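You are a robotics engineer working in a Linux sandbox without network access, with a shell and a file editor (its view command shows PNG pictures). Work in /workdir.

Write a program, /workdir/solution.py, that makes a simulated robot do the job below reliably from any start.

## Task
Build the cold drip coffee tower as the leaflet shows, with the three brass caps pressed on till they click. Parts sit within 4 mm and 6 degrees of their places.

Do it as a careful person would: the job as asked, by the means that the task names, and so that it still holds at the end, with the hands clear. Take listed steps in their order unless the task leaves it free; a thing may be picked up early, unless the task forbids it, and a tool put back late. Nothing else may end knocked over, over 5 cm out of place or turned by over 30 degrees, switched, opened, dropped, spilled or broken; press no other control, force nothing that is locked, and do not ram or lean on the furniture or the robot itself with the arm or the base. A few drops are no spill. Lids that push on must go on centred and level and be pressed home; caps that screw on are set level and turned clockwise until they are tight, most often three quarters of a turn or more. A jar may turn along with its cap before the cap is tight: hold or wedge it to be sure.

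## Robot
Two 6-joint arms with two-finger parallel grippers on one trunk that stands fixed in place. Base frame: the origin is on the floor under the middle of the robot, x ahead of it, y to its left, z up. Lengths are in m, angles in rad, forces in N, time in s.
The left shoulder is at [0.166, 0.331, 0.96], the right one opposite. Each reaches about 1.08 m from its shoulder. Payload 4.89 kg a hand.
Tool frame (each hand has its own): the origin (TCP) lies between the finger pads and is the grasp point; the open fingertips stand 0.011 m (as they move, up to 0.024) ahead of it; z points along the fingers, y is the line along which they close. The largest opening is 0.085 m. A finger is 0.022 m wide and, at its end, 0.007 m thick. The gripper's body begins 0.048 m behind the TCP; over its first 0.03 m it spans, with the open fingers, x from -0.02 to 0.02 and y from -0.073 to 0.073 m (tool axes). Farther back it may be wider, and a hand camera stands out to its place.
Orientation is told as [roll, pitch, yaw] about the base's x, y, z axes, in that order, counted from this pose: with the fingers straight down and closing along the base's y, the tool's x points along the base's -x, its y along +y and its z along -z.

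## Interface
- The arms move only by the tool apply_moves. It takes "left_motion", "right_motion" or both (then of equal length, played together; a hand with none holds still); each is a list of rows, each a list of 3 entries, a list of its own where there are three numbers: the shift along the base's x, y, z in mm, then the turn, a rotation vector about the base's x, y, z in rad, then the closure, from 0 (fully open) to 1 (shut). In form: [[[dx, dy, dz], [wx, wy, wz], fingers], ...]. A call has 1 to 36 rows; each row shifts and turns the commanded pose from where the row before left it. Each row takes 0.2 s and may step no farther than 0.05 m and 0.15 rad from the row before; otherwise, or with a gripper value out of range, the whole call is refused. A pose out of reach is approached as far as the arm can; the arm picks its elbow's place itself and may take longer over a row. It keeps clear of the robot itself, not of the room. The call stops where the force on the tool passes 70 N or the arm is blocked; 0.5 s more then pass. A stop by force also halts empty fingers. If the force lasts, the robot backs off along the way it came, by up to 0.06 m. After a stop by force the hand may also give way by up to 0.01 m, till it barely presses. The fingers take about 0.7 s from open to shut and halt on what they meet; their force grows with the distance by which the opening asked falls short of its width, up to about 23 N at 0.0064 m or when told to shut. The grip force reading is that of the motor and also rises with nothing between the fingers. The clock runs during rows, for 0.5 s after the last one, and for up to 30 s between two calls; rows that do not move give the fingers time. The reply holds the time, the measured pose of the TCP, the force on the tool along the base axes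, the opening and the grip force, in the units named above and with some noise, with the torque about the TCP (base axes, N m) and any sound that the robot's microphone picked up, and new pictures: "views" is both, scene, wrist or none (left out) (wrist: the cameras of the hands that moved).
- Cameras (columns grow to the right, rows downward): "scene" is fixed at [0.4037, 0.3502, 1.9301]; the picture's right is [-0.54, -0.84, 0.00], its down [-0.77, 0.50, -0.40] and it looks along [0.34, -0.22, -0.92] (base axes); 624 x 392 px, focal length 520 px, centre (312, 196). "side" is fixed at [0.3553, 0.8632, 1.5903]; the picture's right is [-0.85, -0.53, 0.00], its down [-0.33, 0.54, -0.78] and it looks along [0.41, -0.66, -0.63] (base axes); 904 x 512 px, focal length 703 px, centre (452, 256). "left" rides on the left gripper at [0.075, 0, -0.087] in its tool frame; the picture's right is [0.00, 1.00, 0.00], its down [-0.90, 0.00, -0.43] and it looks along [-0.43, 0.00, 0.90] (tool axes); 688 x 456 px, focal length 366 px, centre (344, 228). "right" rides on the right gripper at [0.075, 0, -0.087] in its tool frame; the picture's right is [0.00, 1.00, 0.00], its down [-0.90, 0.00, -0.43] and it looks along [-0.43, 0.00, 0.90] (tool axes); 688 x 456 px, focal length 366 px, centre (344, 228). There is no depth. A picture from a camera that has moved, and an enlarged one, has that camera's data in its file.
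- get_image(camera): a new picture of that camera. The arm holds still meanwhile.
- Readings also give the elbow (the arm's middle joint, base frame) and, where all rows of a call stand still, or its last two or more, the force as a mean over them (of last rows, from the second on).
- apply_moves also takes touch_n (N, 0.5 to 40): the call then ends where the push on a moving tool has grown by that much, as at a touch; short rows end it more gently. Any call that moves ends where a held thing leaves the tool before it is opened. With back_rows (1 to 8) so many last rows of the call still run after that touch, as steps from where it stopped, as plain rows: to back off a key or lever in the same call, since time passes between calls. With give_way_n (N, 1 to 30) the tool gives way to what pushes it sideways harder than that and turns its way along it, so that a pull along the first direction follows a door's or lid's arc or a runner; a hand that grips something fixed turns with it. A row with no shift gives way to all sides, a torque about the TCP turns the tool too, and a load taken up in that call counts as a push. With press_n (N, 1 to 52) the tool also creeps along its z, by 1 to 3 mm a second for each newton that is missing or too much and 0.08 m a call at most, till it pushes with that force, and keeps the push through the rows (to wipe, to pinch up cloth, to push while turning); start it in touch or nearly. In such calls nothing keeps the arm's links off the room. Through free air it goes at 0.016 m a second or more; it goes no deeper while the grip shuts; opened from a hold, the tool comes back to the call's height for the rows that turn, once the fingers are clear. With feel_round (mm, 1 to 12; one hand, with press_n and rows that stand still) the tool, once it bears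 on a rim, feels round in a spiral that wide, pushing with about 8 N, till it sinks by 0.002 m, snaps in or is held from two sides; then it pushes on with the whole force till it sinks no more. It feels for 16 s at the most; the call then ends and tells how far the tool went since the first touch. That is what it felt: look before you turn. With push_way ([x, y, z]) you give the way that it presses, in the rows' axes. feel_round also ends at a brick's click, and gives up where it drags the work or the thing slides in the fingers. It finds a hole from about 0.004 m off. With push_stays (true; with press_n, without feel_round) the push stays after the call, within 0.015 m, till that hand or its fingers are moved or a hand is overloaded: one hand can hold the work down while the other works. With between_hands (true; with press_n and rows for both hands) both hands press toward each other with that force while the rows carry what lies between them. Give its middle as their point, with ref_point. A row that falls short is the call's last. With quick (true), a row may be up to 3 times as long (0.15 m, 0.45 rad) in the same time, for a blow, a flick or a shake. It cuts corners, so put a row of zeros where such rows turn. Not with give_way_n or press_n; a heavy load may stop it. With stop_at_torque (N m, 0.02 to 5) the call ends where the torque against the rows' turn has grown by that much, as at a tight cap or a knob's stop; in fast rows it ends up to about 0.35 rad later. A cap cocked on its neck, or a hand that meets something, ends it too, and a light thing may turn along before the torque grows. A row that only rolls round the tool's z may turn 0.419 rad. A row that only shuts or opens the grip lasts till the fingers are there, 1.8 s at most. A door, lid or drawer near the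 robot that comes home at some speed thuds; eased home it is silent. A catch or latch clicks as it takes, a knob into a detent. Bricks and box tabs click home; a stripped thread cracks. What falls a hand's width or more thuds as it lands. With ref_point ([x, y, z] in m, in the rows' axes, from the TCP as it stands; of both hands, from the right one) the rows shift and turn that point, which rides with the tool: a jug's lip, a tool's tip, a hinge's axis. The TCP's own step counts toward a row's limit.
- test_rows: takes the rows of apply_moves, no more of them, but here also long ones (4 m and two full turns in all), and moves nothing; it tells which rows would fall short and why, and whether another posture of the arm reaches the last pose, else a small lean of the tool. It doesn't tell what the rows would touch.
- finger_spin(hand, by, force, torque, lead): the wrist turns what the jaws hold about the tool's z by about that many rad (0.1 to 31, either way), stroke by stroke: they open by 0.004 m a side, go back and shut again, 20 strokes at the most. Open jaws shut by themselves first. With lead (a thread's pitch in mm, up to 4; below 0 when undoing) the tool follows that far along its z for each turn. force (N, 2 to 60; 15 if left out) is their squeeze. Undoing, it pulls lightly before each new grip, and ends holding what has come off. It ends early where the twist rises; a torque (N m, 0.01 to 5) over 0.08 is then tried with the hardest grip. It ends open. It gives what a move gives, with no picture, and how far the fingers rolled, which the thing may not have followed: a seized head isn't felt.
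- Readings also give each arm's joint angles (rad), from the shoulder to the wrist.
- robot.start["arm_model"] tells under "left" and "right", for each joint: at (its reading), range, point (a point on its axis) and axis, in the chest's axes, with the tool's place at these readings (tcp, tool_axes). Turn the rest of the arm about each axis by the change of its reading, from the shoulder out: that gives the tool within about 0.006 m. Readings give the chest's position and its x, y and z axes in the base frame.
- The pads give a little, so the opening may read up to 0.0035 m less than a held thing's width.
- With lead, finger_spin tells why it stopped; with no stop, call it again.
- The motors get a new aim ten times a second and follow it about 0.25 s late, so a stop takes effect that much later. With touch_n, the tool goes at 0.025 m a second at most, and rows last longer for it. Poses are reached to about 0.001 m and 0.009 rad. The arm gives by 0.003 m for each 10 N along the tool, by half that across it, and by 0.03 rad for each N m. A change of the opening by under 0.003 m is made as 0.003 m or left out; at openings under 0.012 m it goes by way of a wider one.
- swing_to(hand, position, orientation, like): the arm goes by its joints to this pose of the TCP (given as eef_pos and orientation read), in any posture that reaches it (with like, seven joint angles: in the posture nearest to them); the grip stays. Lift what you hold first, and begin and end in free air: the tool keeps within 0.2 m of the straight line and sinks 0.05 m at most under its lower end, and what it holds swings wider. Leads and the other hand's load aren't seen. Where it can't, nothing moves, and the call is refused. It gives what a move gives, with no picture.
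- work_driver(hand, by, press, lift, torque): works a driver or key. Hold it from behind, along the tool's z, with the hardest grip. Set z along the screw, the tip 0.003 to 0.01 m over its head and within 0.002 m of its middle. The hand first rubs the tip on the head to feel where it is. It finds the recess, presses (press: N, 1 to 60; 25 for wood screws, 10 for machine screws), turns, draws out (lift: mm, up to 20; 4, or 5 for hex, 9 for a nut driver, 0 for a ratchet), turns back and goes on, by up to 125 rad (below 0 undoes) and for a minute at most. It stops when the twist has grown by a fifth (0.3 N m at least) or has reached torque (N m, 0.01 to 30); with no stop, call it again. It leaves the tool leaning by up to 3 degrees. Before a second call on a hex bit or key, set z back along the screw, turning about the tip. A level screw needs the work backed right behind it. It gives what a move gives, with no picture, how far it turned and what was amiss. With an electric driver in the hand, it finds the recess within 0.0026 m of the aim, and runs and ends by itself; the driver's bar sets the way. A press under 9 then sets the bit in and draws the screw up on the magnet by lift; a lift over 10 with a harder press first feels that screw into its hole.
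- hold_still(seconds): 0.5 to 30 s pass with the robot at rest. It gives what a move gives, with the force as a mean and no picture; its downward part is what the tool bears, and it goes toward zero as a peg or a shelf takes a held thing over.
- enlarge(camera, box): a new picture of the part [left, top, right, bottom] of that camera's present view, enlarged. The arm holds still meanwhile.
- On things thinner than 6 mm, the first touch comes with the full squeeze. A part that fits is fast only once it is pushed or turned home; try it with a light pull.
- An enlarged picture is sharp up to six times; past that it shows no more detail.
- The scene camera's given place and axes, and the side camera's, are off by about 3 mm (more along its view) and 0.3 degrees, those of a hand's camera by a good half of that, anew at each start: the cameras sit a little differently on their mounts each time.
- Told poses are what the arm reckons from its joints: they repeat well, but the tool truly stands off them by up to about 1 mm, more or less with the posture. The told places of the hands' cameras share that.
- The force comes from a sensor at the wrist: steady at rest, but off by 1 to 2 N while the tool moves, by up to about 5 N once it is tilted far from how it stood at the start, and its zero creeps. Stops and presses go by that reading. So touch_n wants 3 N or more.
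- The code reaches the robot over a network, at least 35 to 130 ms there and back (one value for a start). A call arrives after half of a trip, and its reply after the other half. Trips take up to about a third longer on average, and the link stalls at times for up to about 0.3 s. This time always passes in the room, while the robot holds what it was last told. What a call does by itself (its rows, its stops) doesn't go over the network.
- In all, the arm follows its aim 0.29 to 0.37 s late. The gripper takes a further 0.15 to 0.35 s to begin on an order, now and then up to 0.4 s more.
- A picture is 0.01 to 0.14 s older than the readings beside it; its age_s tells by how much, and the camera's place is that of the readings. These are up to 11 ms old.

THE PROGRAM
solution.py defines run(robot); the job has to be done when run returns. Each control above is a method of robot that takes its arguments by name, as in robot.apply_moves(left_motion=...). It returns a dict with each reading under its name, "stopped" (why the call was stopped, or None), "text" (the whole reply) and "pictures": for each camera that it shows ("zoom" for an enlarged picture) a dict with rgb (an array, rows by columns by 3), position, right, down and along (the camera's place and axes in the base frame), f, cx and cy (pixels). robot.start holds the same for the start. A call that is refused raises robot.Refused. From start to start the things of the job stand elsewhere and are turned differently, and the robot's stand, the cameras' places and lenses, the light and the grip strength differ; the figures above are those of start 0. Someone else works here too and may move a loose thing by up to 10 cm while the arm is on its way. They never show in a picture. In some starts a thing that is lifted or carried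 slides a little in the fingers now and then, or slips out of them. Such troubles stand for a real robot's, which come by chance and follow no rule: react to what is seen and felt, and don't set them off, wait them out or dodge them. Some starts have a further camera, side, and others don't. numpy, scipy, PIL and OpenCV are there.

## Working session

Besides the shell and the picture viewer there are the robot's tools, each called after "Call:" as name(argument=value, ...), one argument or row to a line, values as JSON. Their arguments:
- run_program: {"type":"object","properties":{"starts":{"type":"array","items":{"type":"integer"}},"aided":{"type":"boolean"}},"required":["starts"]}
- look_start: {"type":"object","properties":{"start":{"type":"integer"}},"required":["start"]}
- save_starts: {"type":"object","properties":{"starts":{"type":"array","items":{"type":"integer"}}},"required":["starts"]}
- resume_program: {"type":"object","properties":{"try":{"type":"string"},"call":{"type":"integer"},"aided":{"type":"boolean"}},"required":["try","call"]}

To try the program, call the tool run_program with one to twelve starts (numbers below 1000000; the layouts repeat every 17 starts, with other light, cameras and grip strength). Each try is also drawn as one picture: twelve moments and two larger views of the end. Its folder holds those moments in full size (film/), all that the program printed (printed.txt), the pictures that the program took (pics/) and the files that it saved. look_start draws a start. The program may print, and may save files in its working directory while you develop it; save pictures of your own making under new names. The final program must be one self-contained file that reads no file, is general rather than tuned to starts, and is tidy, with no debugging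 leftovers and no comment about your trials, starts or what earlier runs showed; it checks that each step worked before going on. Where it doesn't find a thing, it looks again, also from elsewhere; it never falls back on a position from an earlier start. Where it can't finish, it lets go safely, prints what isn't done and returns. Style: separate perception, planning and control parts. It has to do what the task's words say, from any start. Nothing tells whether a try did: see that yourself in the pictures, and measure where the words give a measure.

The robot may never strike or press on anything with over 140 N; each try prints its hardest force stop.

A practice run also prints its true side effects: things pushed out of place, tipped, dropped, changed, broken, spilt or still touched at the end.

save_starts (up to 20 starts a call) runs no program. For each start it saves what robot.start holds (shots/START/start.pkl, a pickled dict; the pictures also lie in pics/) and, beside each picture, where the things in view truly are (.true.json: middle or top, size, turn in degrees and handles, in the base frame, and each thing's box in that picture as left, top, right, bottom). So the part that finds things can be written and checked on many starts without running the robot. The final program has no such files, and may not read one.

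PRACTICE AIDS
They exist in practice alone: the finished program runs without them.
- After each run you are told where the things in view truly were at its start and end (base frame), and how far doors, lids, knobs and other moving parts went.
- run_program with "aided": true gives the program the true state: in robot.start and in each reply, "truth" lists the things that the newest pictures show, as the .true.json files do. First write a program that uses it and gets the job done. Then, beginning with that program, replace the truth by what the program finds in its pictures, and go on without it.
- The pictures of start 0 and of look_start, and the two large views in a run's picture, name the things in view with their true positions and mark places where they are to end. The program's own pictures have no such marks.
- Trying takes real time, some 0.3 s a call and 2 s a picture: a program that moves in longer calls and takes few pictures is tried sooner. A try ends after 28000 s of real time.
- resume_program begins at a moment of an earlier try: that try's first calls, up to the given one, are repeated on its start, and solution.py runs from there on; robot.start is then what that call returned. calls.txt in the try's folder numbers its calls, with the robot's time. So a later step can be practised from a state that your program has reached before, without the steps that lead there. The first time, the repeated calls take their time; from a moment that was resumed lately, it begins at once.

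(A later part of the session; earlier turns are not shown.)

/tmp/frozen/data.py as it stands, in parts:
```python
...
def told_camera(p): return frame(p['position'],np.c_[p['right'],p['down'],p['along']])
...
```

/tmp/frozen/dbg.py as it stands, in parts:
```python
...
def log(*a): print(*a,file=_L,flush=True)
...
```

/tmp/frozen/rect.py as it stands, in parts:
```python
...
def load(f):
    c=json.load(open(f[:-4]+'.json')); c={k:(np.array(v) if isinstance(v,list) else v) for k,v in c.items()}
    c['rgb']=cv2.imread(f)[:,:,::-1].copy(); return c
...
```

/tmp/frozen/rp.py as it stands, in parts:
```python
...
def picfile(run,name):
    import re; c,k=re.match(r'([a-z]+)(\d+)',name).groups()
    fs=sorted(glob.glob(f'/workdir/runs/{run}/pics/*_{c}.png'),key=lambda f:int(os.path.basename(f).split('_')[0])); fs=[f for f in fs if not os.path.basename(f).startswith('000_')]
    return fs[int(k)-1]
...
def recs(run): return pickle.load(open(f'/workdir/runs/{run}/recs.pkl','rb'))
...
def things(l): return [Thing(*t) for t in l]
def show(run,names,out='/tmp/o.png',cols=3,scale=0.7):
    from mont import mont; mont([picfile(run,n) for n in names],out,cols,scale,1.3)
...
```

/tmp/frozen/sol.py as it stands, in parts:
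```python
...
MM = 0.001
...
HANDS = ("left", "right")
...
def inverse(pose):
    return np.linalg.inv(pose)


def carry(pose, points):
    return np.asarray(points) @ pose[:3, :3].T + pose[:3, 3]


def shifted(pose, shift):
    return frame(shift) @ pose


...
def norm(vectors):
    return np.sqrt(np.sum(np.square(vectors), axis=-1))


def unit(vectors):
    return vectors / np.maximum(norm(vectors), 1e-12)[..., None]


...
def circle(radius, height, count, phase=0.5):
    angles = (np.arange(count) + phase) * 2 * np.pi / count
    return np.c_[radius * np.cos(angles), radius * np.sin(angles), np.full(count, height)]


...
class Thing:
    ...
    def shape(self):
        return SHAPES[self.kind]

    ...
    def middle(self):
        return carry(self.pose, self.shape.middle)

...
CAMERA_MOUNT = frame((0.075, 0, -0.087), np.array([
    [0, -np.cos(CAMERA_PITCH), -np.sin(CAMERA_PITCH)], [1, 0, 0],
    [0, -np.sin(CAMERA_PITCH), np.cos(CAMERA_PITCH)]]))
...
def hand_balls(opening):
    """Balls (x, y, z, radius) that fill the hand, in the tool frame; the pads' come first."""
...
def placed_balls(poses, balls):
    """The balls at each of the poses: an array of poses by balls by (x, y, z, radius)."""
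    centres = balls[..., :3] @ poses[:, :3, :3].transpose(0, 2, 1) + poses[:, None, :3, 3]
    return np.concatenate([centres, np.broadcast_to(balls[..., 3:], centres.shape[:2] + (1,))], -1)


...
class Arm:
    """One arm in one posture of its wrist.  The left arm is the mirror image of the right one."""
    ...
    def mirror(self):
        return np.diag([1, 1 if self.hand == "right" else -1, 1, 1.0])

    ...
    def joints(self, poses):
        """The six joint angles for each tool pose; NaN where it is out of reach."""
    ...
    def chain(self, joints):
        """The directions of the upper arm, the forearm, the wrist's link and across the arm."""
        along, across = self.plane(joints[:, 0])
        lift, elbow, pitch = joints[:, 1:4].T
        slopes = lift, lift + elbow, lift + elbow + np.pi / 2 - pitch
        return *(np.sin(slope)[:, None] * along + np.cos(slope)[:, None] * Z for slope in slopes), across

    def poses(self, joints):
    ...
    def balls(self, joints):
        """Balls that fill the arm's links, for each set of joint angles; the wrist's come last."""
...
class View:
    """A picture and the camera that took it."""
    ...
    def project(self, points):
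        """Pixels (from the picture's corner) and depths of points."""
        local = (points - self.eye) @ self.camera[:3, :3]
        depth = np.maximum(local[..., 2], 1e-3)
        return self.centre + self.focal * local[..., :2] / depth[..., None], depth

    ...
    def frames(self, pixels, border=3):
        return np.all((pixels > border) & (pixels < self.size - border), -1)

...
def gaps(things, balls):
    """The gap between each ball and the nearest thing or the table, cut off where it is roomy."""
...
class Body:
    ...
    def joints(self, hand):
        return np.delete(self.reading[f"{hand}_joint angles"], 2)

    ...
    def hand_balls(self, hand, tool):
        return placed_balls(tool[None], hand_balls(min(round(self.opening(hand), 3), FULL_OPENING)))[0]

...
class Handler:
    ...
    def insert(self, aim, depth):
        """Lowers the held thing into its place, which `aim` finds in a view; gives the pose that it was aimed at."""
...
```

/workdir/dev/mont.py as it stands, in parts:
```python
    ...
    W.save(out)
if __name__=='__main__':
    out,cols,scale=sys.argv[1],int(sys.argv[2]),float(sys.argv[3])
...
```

```bash
cd /workdir/dev && python -c "
from rp import *
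show('023_start17',['left44','left45','left46'],'/tmp/o1.png',3,0.7)
show('023_start18',['right24','right25','right26','right27','scene2'],'/tmp/o2.png',3,0.7)
show('023_start27',['right27','right28','right30','left60','left61','left62'],'/tmp/o3.png',3,0.7)
"; sed -n '/STEP cap/,$p' ../runs/023_start28/log.txt | cut -c1-170 | head -30; grep -n 'plan cap' ../runs/023_start28/log.txt ../runs/021_start11/log.txt | head -20
```

```text
STEP cap 0 #235 t=582 real=1029 cpu=73
  plan cap [651.4 -67.9 751. ] r68/h22/6.2
      pre c0.97 right21 cap 1 d [ 0.1 -0.1  0. ] w1.4 sup 0.69 n 0 lean 90.0 
      grasp right22 cap 1 d [ 0.5 -0.2  0. ] w0.2 sup 0.70 n 91 lean 90.0 
    shut #243 21.8 43.2
      fit_illusion right22 cap 1 d [ 0.1 -0.2 -1.1] w0.0 sup 0.72 n 91 lean 90.0 
      hand right23 cap 1 d [-0.1  0.1 -0.2] w0.0 sup 0.69 n 66 lean 90.0 
      hand right24 cap 1 d [ 0. -0. -0.] w0.2 sup 0.82 n 66 lean 0.2 
      fit_bearers right24 plate 4 d [ 1.1 -1.   0. ] w0.0 sup 0.78 n 133 lean 0.0 
      fit_bearers right24 short post 1 d [-0.1  0.1  0. ] w0.0 sup 0.67 n 51 lean 0.0 
    #250 t=639 {'touch_n': 5} | stopped in row 18 (right hand): touch {'the right forearm leant on something, up to 5 N': ''} F [1.3, 5.4, 1.8] z 1047.6
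    lowered to 2.9 lateral [1.  0.2]
    #251 t=641 {'touch_n': 10} | stopped in row 8 (right hand): touch {'the right forearm leant on something, up to 5 N': ''} F [2.5, 5.2, 1.0] z 1047.5
    lowered to 2.8 lateral [0.1 0.1]
    #252 t=645 {'touch_n': 18} | stopped in row 20 (right hand): touch {'the right forearm leant on something, up to 8 N': '', 'heard': 'snap'} F [3.7, 6.7, 4.5] z 1046.3
    #253 t=647 {} |  {'the right forearm leant on something, up to 7 N': ''} F [-2.1, 4.3, -0.9] z 1046.3
      verify right25 cap 1 d [ 0.9 -0.4  0. ] w0.0 sup 0.63 n 68 lean 0.0 
STEP cap 2 #255 t=651 real=1219 cpu=92
  plan cap [661.7   2.  751. ] r68/h22/4.9
      pre c0.97 right26 cap 1 d [ 0.4  0.2 -0. ] w0.7 sup 0.66 n 0 lean 90.0 
      grasp right27 cap 1 d [-0.1  0.1  0. ] w0.1 sup 0.73 n 90 lean 90.0 
    shut #261 21.499999999999996 43.0
      fit_illusion right27 cap 1 d [-0.1  0.2 -1.3] w0.0 sup 0.83 n 90 lean 90.0 
      hand right28 cap 1 d [ 0.2 -0.2 -0.3] w0.0 sup 0.77 n 72 lean 90.0 
      hand right29 cap 1 d [ 0.1  0.  -0.3] w0.0 sup 0.80 n 72 lean 0.3 
      fit_bearers right29 cap 5 d [ 1.8 -0.9  0. ] w0.0 sup 0.61 n 210 lean 0.0 
      fit_bearers right29 short post 1 d [ 0.1 -0.1  0. ] w0.0 sup 0.73 n 33 lean 0.0 
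    #268 t=694 {'touch_n': 5} | stopped in row 17 (right hand): touch {} F [-1.5, 3.7, 1.7] z 1047.5
    lowered to 2.5 lateral [-0.4 -0. ]
    #269 t=696 {'touch_n': 10} | stopped in row 8 (right hand): touch {} F [-2.6, 3.4, 1.5] z 1047.6
../runs/023_start28/log.txt:193:  plan cap [651.4 -67.9 751. ] r68/h22/6.2
../runs/023_start28/log.txt:210:  plan cap [661.7   2.  751. ] r68/h22/4.9
../runs/023_start28/log.txt:226:  plan cap [ 958.5 -268.7  751. ] rFE/h14/6.7+l90/h15/4.6
../runs/023_start28/log.txt:229:  plan cap [ 960.4 -267.8  751. ] rFE/h14/6.8+l90/h15/4.6
../runs/023_start28/log.txt:233:  plan cap [ 959.3 -267.8  751. ] FAIL
../runs/023_start28/log.txt:236:  plan cap [ 959.3 -267.8  751. ] FAIL
../runs/023_start28/log.txt:239:  plan cap [ 959.3 -267.8  751. ] FAIL
../runs/023_start28/log.txt:242:  plan cap [ 959.3 -267.8  751. ] FAIL
../runs/023_start28/log.txt:245:  plan cap [ 959.3 -267.8  751. ] FAIL
../runs/023_start28/log.txt:248:  plan cap [ 959.3 -267.8  751. ] FAIL
../runs/023_start28/log.txt:251:  plan cap [ 959.3 -267.8  751. ] FAIL
../runs/023_start28/log.txt:254:  plan cap [ 959.3 -267.8  751. ] FAIL
../runs/023_start28/log.txt:257:  plan cap [ 959.3 -267.8  751. ] FAIL
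../runs/023_start28/log.txt:260:  plan cap [ 959.3 -267.8  751. ] FAIL
../runs/021_start11/log.txt:195:  plan cap [650.7 -68.4 751. ] r68/h22/6.0
../runs/021_start11/log.txt:209:  plan cap [661.    1.3 751. ] r68/h22/4.9
../runs/021_start11/log.txt:223:  plan cap [ 957.7 -267.   751. ] rFE/h14/6.3+l90/h15/4.6
../runs/021_start11/log.txt:226:  plan cap [ 957.9 -264.8  751. ] rFE/h14/6.4+l90/h15/4.6
../runs/021_start11/log.txt:238:  plan cap [660.7 -78.4 751. ] l90/h15/4.9
```

View /tmp/o1.png

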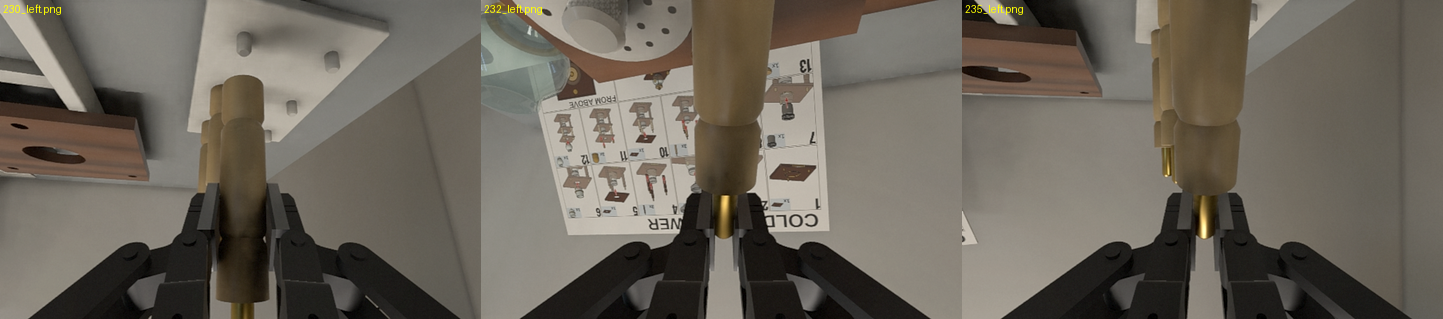

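View /tmp/o2.png

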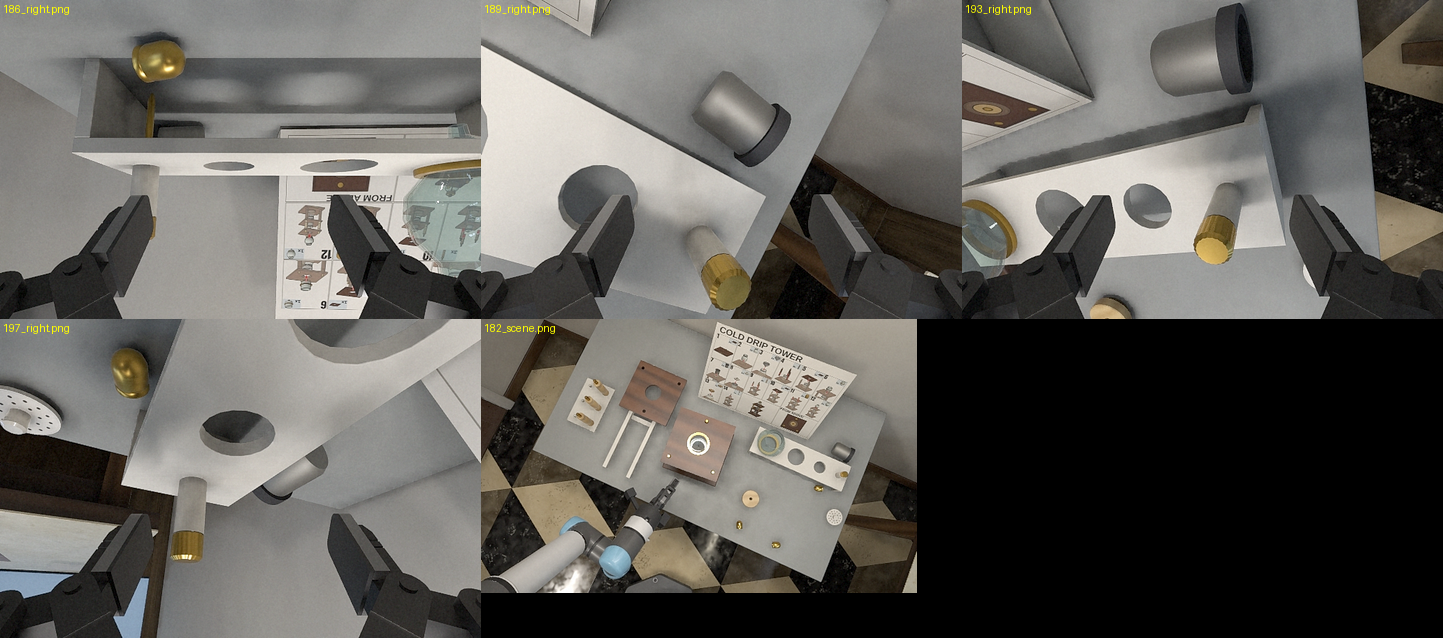

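View /tmp/o3.png

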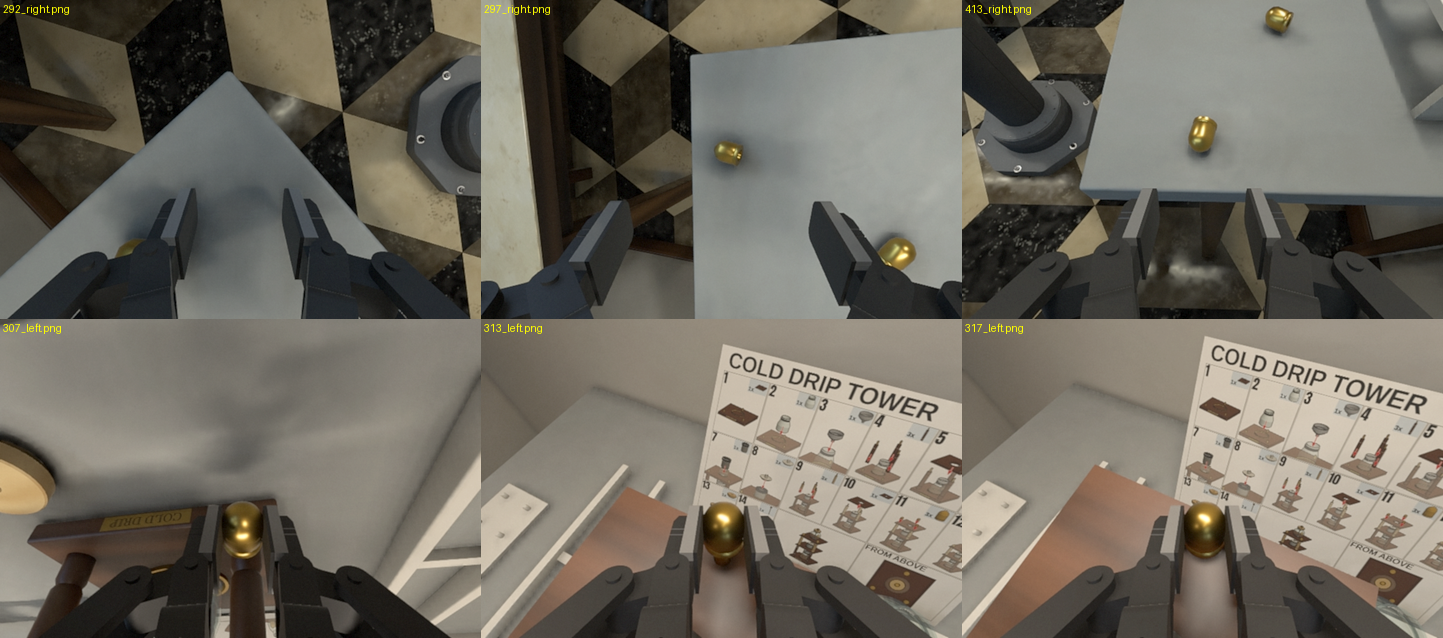

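```bash
cd /workdir; pgrep -f t5 | wc -l; cat /tmp/t51a.out /tmp/t51b.out | grep -E '^(OK|BAD)' | awk '{n[$4" "$5]++; if($1=="BAD") b[$4" "$5]++; if($0~/LOOP/) l[$4" "$5]++} END{for(k in n) print k, n[k], b[k]+0, l[k]+0}' | sort | column -c 200; grep -l 'leant' runs/02*/log.txt; grep -h 'leant' runs/02*/log.txt | cut -c1-200 | head
```

```text
4
runs/023_start28/log.txt
    #250 t=639 {'touch_n': 5} | stopped in row 18 (right hand): touch {'the right forearm leant on something, up to 5 N': ''} F [1.3, 5.4, 1.8] z 1047.6
    #251 t=641 {'touch_n': 10} | stopped in row 8 (right hand): touch {'the right forearm leant on something, up to 5 N': ''} F [2.5, 5.2, 1.0] z 1047.5
    #252 t=645 {'touch_n': 18} | stopped in row 20 (right hand): touch {'the right forearm leant on something, up to 8 N': '', 'heard': 'snap'} F [3.7, 6.7, 4.5] z 1046.3
    #253 t=647 {} |  {'the right forearm leant on something, up to 7 N': ''} F [-2.1, 4.3, -0.9] z 1046.3bash: column: command not found
```

```bash
cd /workdir; cat > /tmp/sum51.sh <<'EOF'
cat "$@" | grep -E '^(OK|BAD)' | awk '{n[$4" "$5]++; N++; if($1=="BAD") {b[$4" "$5]++; B++}; if($0~/LOOP/) l[$4" "$5]++} END{for(k in n) print k": "b[k]+0"/"n[k]" loop "l[k]+0; print "ZZ total "B"/"N}' | sort | paste -sd';' | fold -w 220
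EOF
sh /tmp/sum51.sh /tmp/t51a.out /tmp/t51b.out; grep -v -E '^(OK|BAD)' /tmp/t51a.out /tmp/t51b.out | tail; sed -n 248,256p runs/023_start28/calls.txt | cut -c1-300; ls runs/023_start28/film; ls runs/023_start28/pics | tail -50 | head -30 | paste -sd' '
```

```text
ZZ total 123/612;cap 0: 0/9 loop 0;cap 111: 1/12 loop 0;cap 143: 1/12 loop 0;cap 172: 0/1 loop 0;cap 90: 1/74 loop 0;carafe 0: 0/18 loop 0;carafe 101: 0/4 loop 0;carafe 180: 4/4 loop 0;carafe 90: 0/10 loop 0;chamber 0: 0
/8 loop 0;chamber 102: 1/8 loop 0;chamber 180: 3/3 loop 0;chamber 43: 0/8 loop 0;chamber 75: 1/9 loop 0;funnel 180: 1/7 loop 0;funnel 48: 14/29 loop 0;globe 70: 0/33 loop 0;long_post 0: 0/3 loop 0;long_post 90: 34/105 lo
op 0;needle 180: 0/1 loop 0;needle 86: 16/32 loop 0;plate 0: 1/12 loop 0;short_post 0: 0/5 loop 0;short_post 90: 23/100 loop 0;sieve 0: 0/13 loop 0;sieve 180: 1/4 loop 0;sieve 84: 4/19 loop 0;spreader 0: 0/19 loop 0;spre
ader 145: 16/16 loop 0;spreader 180: 1/1 loop 0;stopper 0: 0/19 loop 0;stopper 180: 0/7 loop 0;stopper 90: 0/7 loop 0
/tmp/t51a.out:4 53
/tmp/t51a.out:6 52
/tmp/t51a.out:8 54
/tmp/t51a.out:10 54
/tmp/t51b.out:1 54
/tmp/t51b.out:3 51
/tmp/t51b.out:5 51
/tmp/t51b.out:7 51
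/tmp/t51b.out:9 52
/tmp/t51b.out:13 54
248 632.8 s apply_moves
249 634.5 s apply_moves
250 638.6 s apply_moves
251 640.8 s apply_moves
252 645.3 s apply_moves
253 647.3 s apply_moves
254 649.8 s apply_moves
255 650.7 s apply_moves
256 658.2 s apply_moves
00_0s.png
01_21s.png
02_72s.png
03_97s.png
04_129s.png
05_175s.png
06_255s.png
07_319s.png
08_402s.png
09_499s.png
10_665s.png
11_795s.png
232_left.json 232_left.png 238_left.json 238_left.png 240_left.json 240_left.png 243_left.json 243_left.png 246_left.json 246_left.png 248_left.json 248_left.png 254_left.json 254_left.png 257_left.json 257_left.png 259_left.json 259_left.png 262_left.json 262_left.png 266_left.json 266_left.png 269_left.json 269_left.png 274_left.json 274_left.png 279_right.json 279_right.png 282_right.json 282_right.png
```

```bash
cd /workdir/dev && python -c "
from rp import *
np.set_printoptions(precision=3,suppress=True,linewidth=170)
for run,nm in(('023_start28','right24'),('023_start28','right25'),('021_start11','right23'),('021_start11','right24')):
  R=[r for r in recs(run) if r['name']==nm]
  if not R: continue
  r=R[0]; T=told_camera(load(picfile(run,nm)))@inverse(CAMERA_MOUNT); a=Arm('right')
  for dz in (0,-.02):
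    q=a.joints(shifted(T,Z*dz)[None]); print(run,nm,r['tag'],T[:3,3],T[:3,2],q[0])
    O=things(r['others']); L=a.balls(q); H=placed_balls(a.poses(q),hand_balls(.022))
    g=gaps(O,L)[0]; print('  links',(g/MM).round(0))
    d=norm(H[0][:,None,:3]-L[0][None,:-4,:3])-H[0][:,None,3]-L[0][None,:-4,3]; i,j=np.unravel_index(d.argmin(),d.shape); print('  self',d.min(),i,len(H[0]),j,hand_balls(.022)[i], 'cam',d[-3].min())
  print(L[0][6:])
"; cat ../runs/023_start28/printed.txt | head -5; python -c "
from PIL import Image
im=Image.open('/workdir/runs/023_start28/film/10_665s.png'); print(im.size)"
```

```text
023_start28 right24 hand [0.866 0.12  1.082] [ 0.915 -0.16  -0.369] [0.616 1.09  0.667 2.814 2.291 0.357]
  links [25. 25. 25. 25. 25. 25. 25. 25. 25. 25. 25. 25. 25. 25. 25. 25. 25. 25. 25. 25. 25. 25. 25. 25.]
  self 0.020126493583832436 133 152 19 [ 0.     0.    -0.2    0.042] cam 0.061109257954672744
023_start28 right24 hand [0.866 0.12  1.082] [ 0.915 -0.16  -0.369] [0.616 1.106 0.688 2.851 2.291 0.357]
  links [25. 25. 25. 25. 25. 25. 25. 25. 25. 25. 25. 25. 25. 25. 25. 25. 25. 25. 25. 25. 25. 25. 25. 25.]
  self 0.020126493583832325 133 152 19 [ 0.     0.    -0.2    0.042] cam 0.06110925795467266
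[[ 0.335 -0.151  1.151  0.062]
 [ 0.366 -0.195  1.151  0.06 ]
 [ 0.401 -0.17   1.141  0.044]
 [ 0.435 -0.146  1.131  0.044]
 [ 0.47  -0.121  1.122  0.044]
 [ 0.505 -0.096  1.112  0.044]
 [ 0.539 -0.072  1.103  0.044]
 [ 0.574 -0.047  1.093  0.044]
 [ 0.608 -0.023  1.083  0.044]
 [ 0.643  0.002  1.074  0.044]
 [ 0.678  0.026  1.064  0.044]
 [ 0.691  0.008  1.064  0.044]
 [ 0.653  0.061  1.064  0.044]
 [ 0.63   0.094  1.064  0.044]
 [ 0.598  0.126  1.051  0.044]
 [ 0.614  0.137  1.086  0.044]
 [ 0.63   0.148  1.121  0.044]
 [ 0.644  0.158  1.151  0.044]]
023_start28 right25 verify [0.774 0.135 1.083] [ 0.914 -0.157 -0.374] [0.703 0.914 0.996 2.921 2.361 0.414]
  links [25. 25. 25. 25. 25. 25. 25. 25. 25. 25. 25. 25. 25. 25. 25. 25. 25. 25. 25. 25. 25. 25. 25. 25.]
  self 0.019232116059542406 133 152 19 [ 0.     0.    -0.2    0.042] cam 0.05871666091466261
023_start28 right25 verify [0.774 0.135 1.083] [ 0.914 -0.157 -0.374] [0.703 0.933 1.013 2.957 2.361 0.414]
  links [25. 25. 25. 25. 25. 25. 25. 25. 25. 25. 25. 25. 25. 25. 25. 25. 25. 25. 25. 25. 25. 25. 25. 25.]
  self 0.01923211605954235 133 152 19 [ 0.     0.    -0.2    0.042] cam 0.05871666091466278
[[ 0.282 -0.154  1.213  0.062]
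 [ 0.316 -0.194  1.213  0.06 ]
 [ 0.347 -0.168  1.197  0.044]
 [ 0.378 -0.142  1.181  0.044]
 [ 0.409 -0.115  1.165  0.044]
 [ 0.44  -0.089  1.149  0.044]
 [ 0.471 -0.063  1.133  0.044]
 [ 0.502 -0.037  1.117  0.044]
 [ 0.532 -0.011  1.101  0.044]
 [ 0.563  0.016  1.085  0.044]
 [ 0.594  0.042  1.069  0.044]
 [ 0.609  0.025  1.069  0.044]
 [ 0.567  0.075  1.069  0.044]
 [ 0.541  0.105  1.069  0.044]
 [ 0.506  0.133  1.056  0.044]
 [ 0.522  0.147  1.09   0.044]
 [ 0.539  0.161  1.124  0.044]
 [ 0.553  0.173  1.154  0.044]]
021_start11 right23 hand [ 0.842 -0.436  0.815] [ 0.363 -0.099 -0.927] [-0.183  0.773  1.529  2.687  1.603  0.07 ]
  links [25. 25. 25. 25. 25. 25. 25. 25. 25. 25. 25. 25. 25. 25. 25. 25. 25. 25. 25. 25. 25. 25. 25. 25.]
  self 0.023756586650579573 134 152 19 [ 0.     0.    -0.23   0.042] cam 0.08357497822675301
021_start11 right23 hand [ 0.842 -0.436  0.815] [ 0.363 -0.099 -0.927] [-0.183  0.806  1.533  2.723  1.603  0.07 ]
  links [25. 25. 25. 25. 25. 25. 25. 25. 25. 25. 25. 25. 25. 25. 25. 25. 25. 25. 25. 25. 25. 25. 25. 25.]
  self 0.023756586650579628 134 152 19 [ 0.     0.    -0.23   0.042] cam 0.08357497822675282
[[ 0.372 -0.417  1.254  0.062]
 [ 0.363 -0.469  1.254  0.06 ]
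 [ 0.394 -0.474  1.224  0.044]
 [ 0.424 -0.48   1.194  0.044]
 [ 0.455 -0.486  1.164  0.044]
 [ 0.486 -0.492  1.133  0.044]
 [ 0.517 -0.497  1.103  0.044]
 [ 0.548 -0.503  1.073  0.044]
 [ 0.578 -0.509  1.043  0.044]
 [ 0.609 -0.514  1.012  0.044]
 [ 0.64  -0.52   0.982  0.044]
 [ 0.636 -0.542  0.982  0.044]
 [ 0.648 -0.478  0.982  0.044]
 [ 0.655 -0.438  0.982  0.044]
 [ 0.649 -0.393  0.977  0.044]
 [ 0.686 -0.399  0.992  0.044]
 [ 0.722 -0.406  1.007  0.044]
 [ 0.754 -0.412  1.02   0.044]]
021_start11 right24 hand [0.829 0.032 1.023] [ 0.351  0.131 -0.927] [0.384 0.813 0.866 2.064 1.581 0.034]
  links [25. 25. 25. 25. 25. 25. 25. 25. 25. 25. 25. 25. 25. 25. 25. 25. 25. 25. 25. 25. 25. 25. 25. 25.]
  self 0.023861689964908853 134 152 19 [ 0.     0.    -0.23   0.042] cam 0.08353129292428106
021_start11 right24 hand [0.829 0.032 1.023] [ 0.351  0.131 -0.927] [0.384 0.821 0.903 2.109 1.581 0.034]
  links [25. 25. 25. 25. 25. 25. 25. 25. 25. 25. 25. 25. 25. 25. 25. 25. 25. 25. 25. 25. 25. 25. 25. 25.]
  self 0.023861689964908714 134 152 19 [ 0.     0.    -0.23   0.042] cam 0.0835312929242812
[[ 0.326 -0.248  1.25   0.062]
 [ 0.346 -0.297  1.25   0.06 ]
 [ 0.386 -0.281  1.243  0.044]
 [ 0.426 -0.265  1.236  0.044]
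 [ 0.466 -0.249  1.23   0.044]
 [ 0.506 -0.233  1.223  0.044]
 [ 0.545 -0.217  1.216  0.044]
 [ 0.585 -0.2    1.209  0.044]
 [ 0.625 -0.184  1.203  0.044]
 [ 0.665 -0.168  1.196  0.044]
 [ 0.705 -0.152  1.189  0.044]
 [ 0.713 -0.173  1.189  0.044]
 [ 0.689 -0.112  1.189  0.044]
 [ 0.674 -0.075  1.189  0.044]
 [ 0.645 -0.04   1.184  0.044]
 [ 0.679 -0.026  1.199  0.044]
 [ 0.713 -0.012  1.214  0.044]
 [ 0.744  0.     1.227  0.044]]
Setback: no way to get at the cap
Setback: no way to get at the cap
Setback: no way to get at the cap
Setback: no way to get at the cap
Setback: no way to get at the cap
(640, 400)
```

```bash
cd /workdir/dev && cat > /tmp/t52.py <<'EOF'
import sys; sys.path.insert(0,'/workdir/dev')
from rp import *
ims=[]
for s in range(57):
    st=pickle.load(open(f'/workdir/shots/{s}/start.pkl','rb'))
    for cam in('side','scene'):
        if cam not in st['pictures']: continue
        p=st['pictures'][cam]; v=View(p,told_camera(p))
        for h in HANDS:
            q=np.delete(st[h+'_joint angles'],2); L=Arm(h).balls(q[None])[0]; px,d=v.project(L[:,:3]); c=px[17]
            if v.frames(c,45):
                r=v.focal/d[17]*0.17; S=400/2/r; A=np.array([[S,0,200-S*c[0]],[0,S,200-S*c[1]]]); im=cv2.warpAffine(v.rgb,A,(400,400),flags=cv2.INTER_CUBIC)
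                for k in range(14,len(L)): cv2.circle(im,tuple(((px[k]-c)*S+200).astype(int).tolist()),int(S*v.focal*L[k,3]/d[k]),(255,255,0) if k!=17 else (255,0,0),1)
                across=Arm(h).chain(q[None])[3][0]@Arm(h).mirror[:3,:3]
                ims.append((abs(unit(L[17,:3]-v.eye)@across),s,cam,h,im))
ims.sort(key=lambda x:x[0]); print(len(ims),[(round(i[0],2),)+i[1:4] for i in ims[:6]])
cv2.imwrite('/tmp/o.png',np.hstack([i[4] for i in ims[:4]])[...,::-1])
EOF
python /tmp/t52.py
```

```text
56 [(np.float64(0.18), 42, 'side', 'left'), (np.float64(0.23), 21, 'side', 'right'), (np.float64(0.24), 29, 'side', 'left'), (np.float64(0.25), 37, 'side', 'left'), (np.float64(0.26), 10, 'side', 'right'), (np.float64(0.36), 52, 'side', 'left')]
```

View /tmp/o.png

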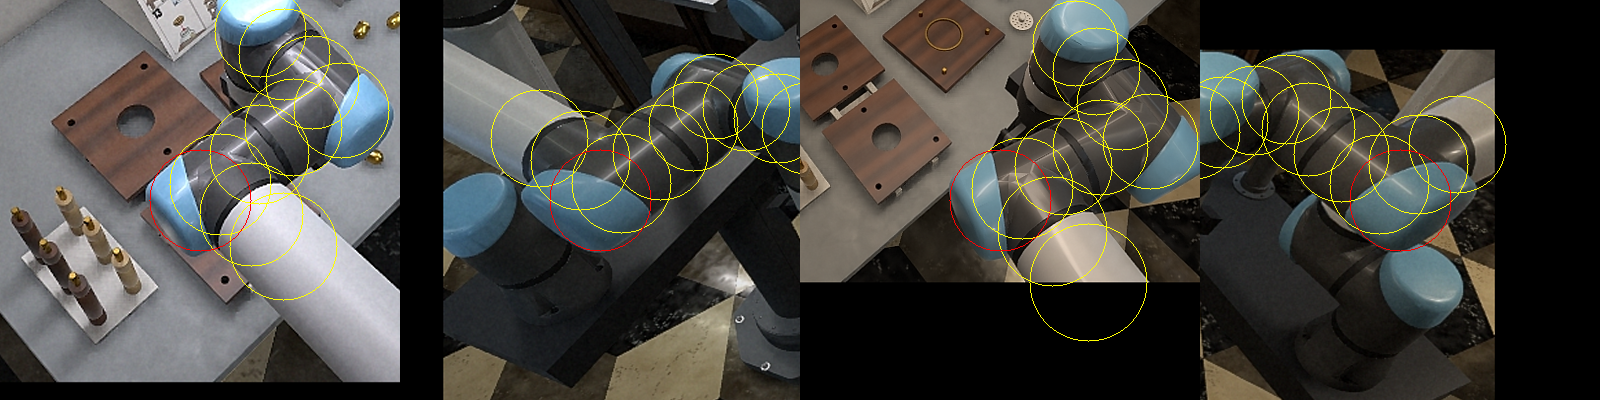

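```bash
cd /workdir; sed -n 223,240p runs/021_start11/log.txt | cut -c1-200; sed -n 226,233p runs/023_start28/log.txt | cut -c1-200; cat /tmp/t41.py; cd dev; python -c "
from rp import *
import re
n=[l.split()[2] for l in open('/workdir/runs/021_start11/log.txt').read().splitlines()[222:234] if re.match(r' +pre',l)]; print(n)
show('021_start11',['right32','right33','right34','right35','right36','right37'],'/tmp/o1.png',3,0.7)
"
```

```text
  plan cap [ 957.7 -267.   751. ] rFE/h14/6.3+l90/h15/4.6
      pre c0.50 right36 cap 1 d [0.2 2.1 0. ] w4.0 sup 0.50 n 0 lean 90.0 
STEP cap 1 #287 t=708 real=1117 cpu=47
  plan cap [ 957.9 -264.8  751. ] rFE/h14/6.4+l90/h15/4.6
      pre c0.36 right37 cap 1 d [-0.1  0.2  0. ] w0.3 sup 0.50 n 0 lean 90.0 
      grasp right38 cap 1 d [-0.8 -0.2  0. ] w3.1 sup 0.52 n 37 lean 90.0 
    shut #293 27.2 33.7
      fit_illusion right38 cap 1 d [ 0.8  0.1 -1.3] w0.0 sup 0.56 n 39 lean 90.0 
      hand right39 cap 1 d [0.  0.2 0.1] w0.1 sup 0.62 n 27 lean 89.9 
      hand right40 cap 1 d [-0.3  0.1 -0.3] w0.0 sup 0.66 n 51 lean 90.1 
      hand right41 cap 1 d [-0.3  0.1 -0.4] w0.0 sup 0.64 n 51 lean 90.0 
    #302 t=741 {'touch_n': 5} | stopped in row 9 (right hand): touch {} F [0.7, 0.1, 1.2] z 770.5
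    lowered to 0.8 lateral [ 0.2 -0. ]
      verify right42 cap 1 d [0.7 1.6 0. ] w2.9 sup 0.55 n 46 lean 90.0 
STEP cap 1 #305 t=746 real=1183 cpu=49
  plan cap [660.7 -78.4 751. ] l90/h15/4.9
      pre c0.92 left60 cap 1 d [-0.1 -1.4  0. ] w1.5 sup 0.50 n 0 lean 90.0 
      grasp left61 cap 1 d [-0.4 -0.2  0. ] w4.0 sup 0.83 n 85 lean 90.0 
  plan cap [ 958.5 -268.7  751. ] rFE/h14/6.7+l90/h15/4.6
      pre c0.93 right31 cap 1 d [ 1.9  0.9 -0. ] w6.7 sup 0.65 n 0 lean 90.0 
STEP cap 1 #278 t=723 real=1374 cpu=101
  plan cap [ 960.4 -267.8  751. ] rFE/h14/6.8+l90/h15/4.6
  look [ 959.2 -267.9  751.2] 14 ('right32', array([ 838.6, -336.8,  848.2])) {}
      pre c0.89 right32 cap 1 d [-1.1  0.   0. ] w17.3 sup 0.58 n 0 lean 90.0 
STEP cap 1 #287 t=755 real=1413 cpu=104
  plan cap [ 959.3 -267.8  751. ] FAIL
import sys,time; sys.path.insert(0,'/workdir/dev')
from rp import *
np.set_printoptions(precision=3,suppress=True,linewidth=170)
def tilt(g): 
    z=g.hold[:3,2]; x=g.hold[:3,0]; return 'E' if abs(g.hold[2,1])>.9 else round(np.degrees(np.arctan2(-x[2],-z[2])))
def desc(p): return '+'.join(f'{x.arm.hand[0]}{"F"*x.arm.flipped}{tilt(x.grip)}/{x.cost:.1f}/lean{np.degrees(np.arccos(-x.pick.tool[2,2])):.0f}' for x in p) or 'FAIL'
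for a in (Arm('right'),Arm('right',True)): print(a.poses(a.threshold[None])[0][:3], a.joints(a.poses(a.threshold[None])))
L,T=pickle.load(open('/tmp/w11.pkl','rb')); o=things(L)
for yaw in (60,70,80,90,100,110,270):
    th=Thing('cap',upright((0.96,-0.274,0.74),yaw*DEG)@rest_pose('cap',90)); t0=time.time()
    p=plan_transfers(th,o,T,15*MM); print(yaw,desc(p),'%.1fs'%(time.time()-t0),flush=True)
    if p:
        x=p[0]; a=x.pick; J=x.arm.joints(a.tool[None]); print('   ',J,spare_room(x.arm,J,a.opening,o)/MM,a.opening,a.empty_way,a.loaded_way,x.target[:3,3], (inverse(a.tool)@th.pose@np.r_[0,0,.014,1])[:3]/MM)
        J=x.arm.joints(shifted(a.tool,a.empty_way)[None])[0]
        print('   route',Router(x.arm,o+[th],a.opening).route(x.arm.threshold,J) is not None, Router(Arm('right'),o+[th],a.opening).route(Arm('right').joints(WAITING['right'][None])[0],Arm('right').threshold) is not None)
        ld=Load(th,x.arm,x.grip,x.grip.hold,0,0); acc=plan_putting(ld,x.target,0,o)
        R=Router(x.arm,o,x.grip.width,carry(inverse(ld.hold),th.shape.skin)); c=R.route(x.arm.joints(shifted(a.tool,a.loaded_way)[None])[0],x.arm.joints(shifted(acc.tool,acc.loaded_way)[None])[0])
        print('   loaded',None if c is None else x.arm.poses(c)[:,:3,3].tolist().__repr__()[:0]+str(x.arm.poses(c)[:,:3,3].ravel()),acc.tool[:3,2])
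['right36', 'right37']
```

View /tmp/o1.png

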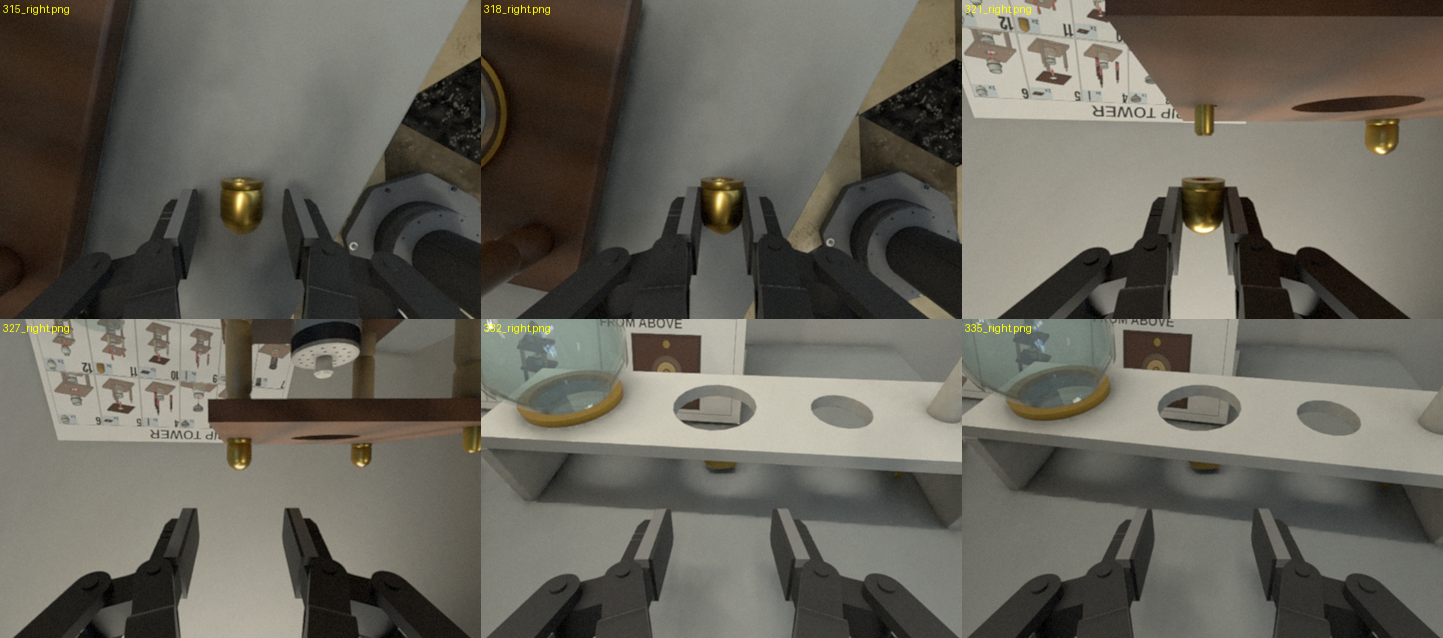

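```bash
cd /workdir; cat > /tmp/t53.py <<'EOF'
import sys; sys.path.insert(0,'/workdir/dev')
from rp import *
def plot(c,size=200,span=.36,txt=''):
    th=Thing(c['kind'],c['pose']); m=th.middle; im=np.full((size,size,3),200,np.uint8); S=size/span
    P=lambda p:np.round(np.c_[-(p[:,1]-m[1]),-(p[:,0]-m[0])]*S+size/2).astype(np.int32)
    for t in sorted(things(c['others']),key=lambda t:t.middle[2])+[th]:
        for s in t.shape.solids:
            h=carry(t.pose,s.hull); z=h[:,2].max()-.74; g=int(max(0,170-z*600)); hull=cv2.convexHull(P(h))
            cv2.fillConvexPoly(im,hull,(255,0,0) if t is th else (g,g,min(g+40,255))); cv2.polylines(im,[hull],True,(0,0,0))
    cv2.putText(im,txt,(2,10),0,.35,(0,120,0)); cv2.rectangle(im,(0,0),(size,size),(255,255,255)); return im
if __name__=='__main__':
    kinds=sys.argv[1].split(','); ims=[]
    for f in sys.argv[2:]:
        for l in open(f):
            w=l.split()
            if w[0]=='BAD' and any(k in w[3] for k in kinds): ims.append(plot(pickle.load(open(f'/tmp/drops_{w[1]}.pkl','rb'))[int(w[2])],txt=' '.join(w[1:5])))
    ims=ims[:40]; ims+=[0*ims[0]]*(-len(ims)%8)
    cv2.imwrite('/tmp/o.png',np.vstack([np.hstack(ims[k:k+8]) for k in range(0,len(ims),8)])[...,::-1])
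EOF
python /tmp/t53.py post /tmp/t51a.out /tmp/t51b.out; cp /tmp/o.png /tmp/o1.png;  python /tmp/t53.py needle,funnel,sieve,cap,plate /tmp/t51a.out /tmp/t51b.out
```

```text
(no output)
```

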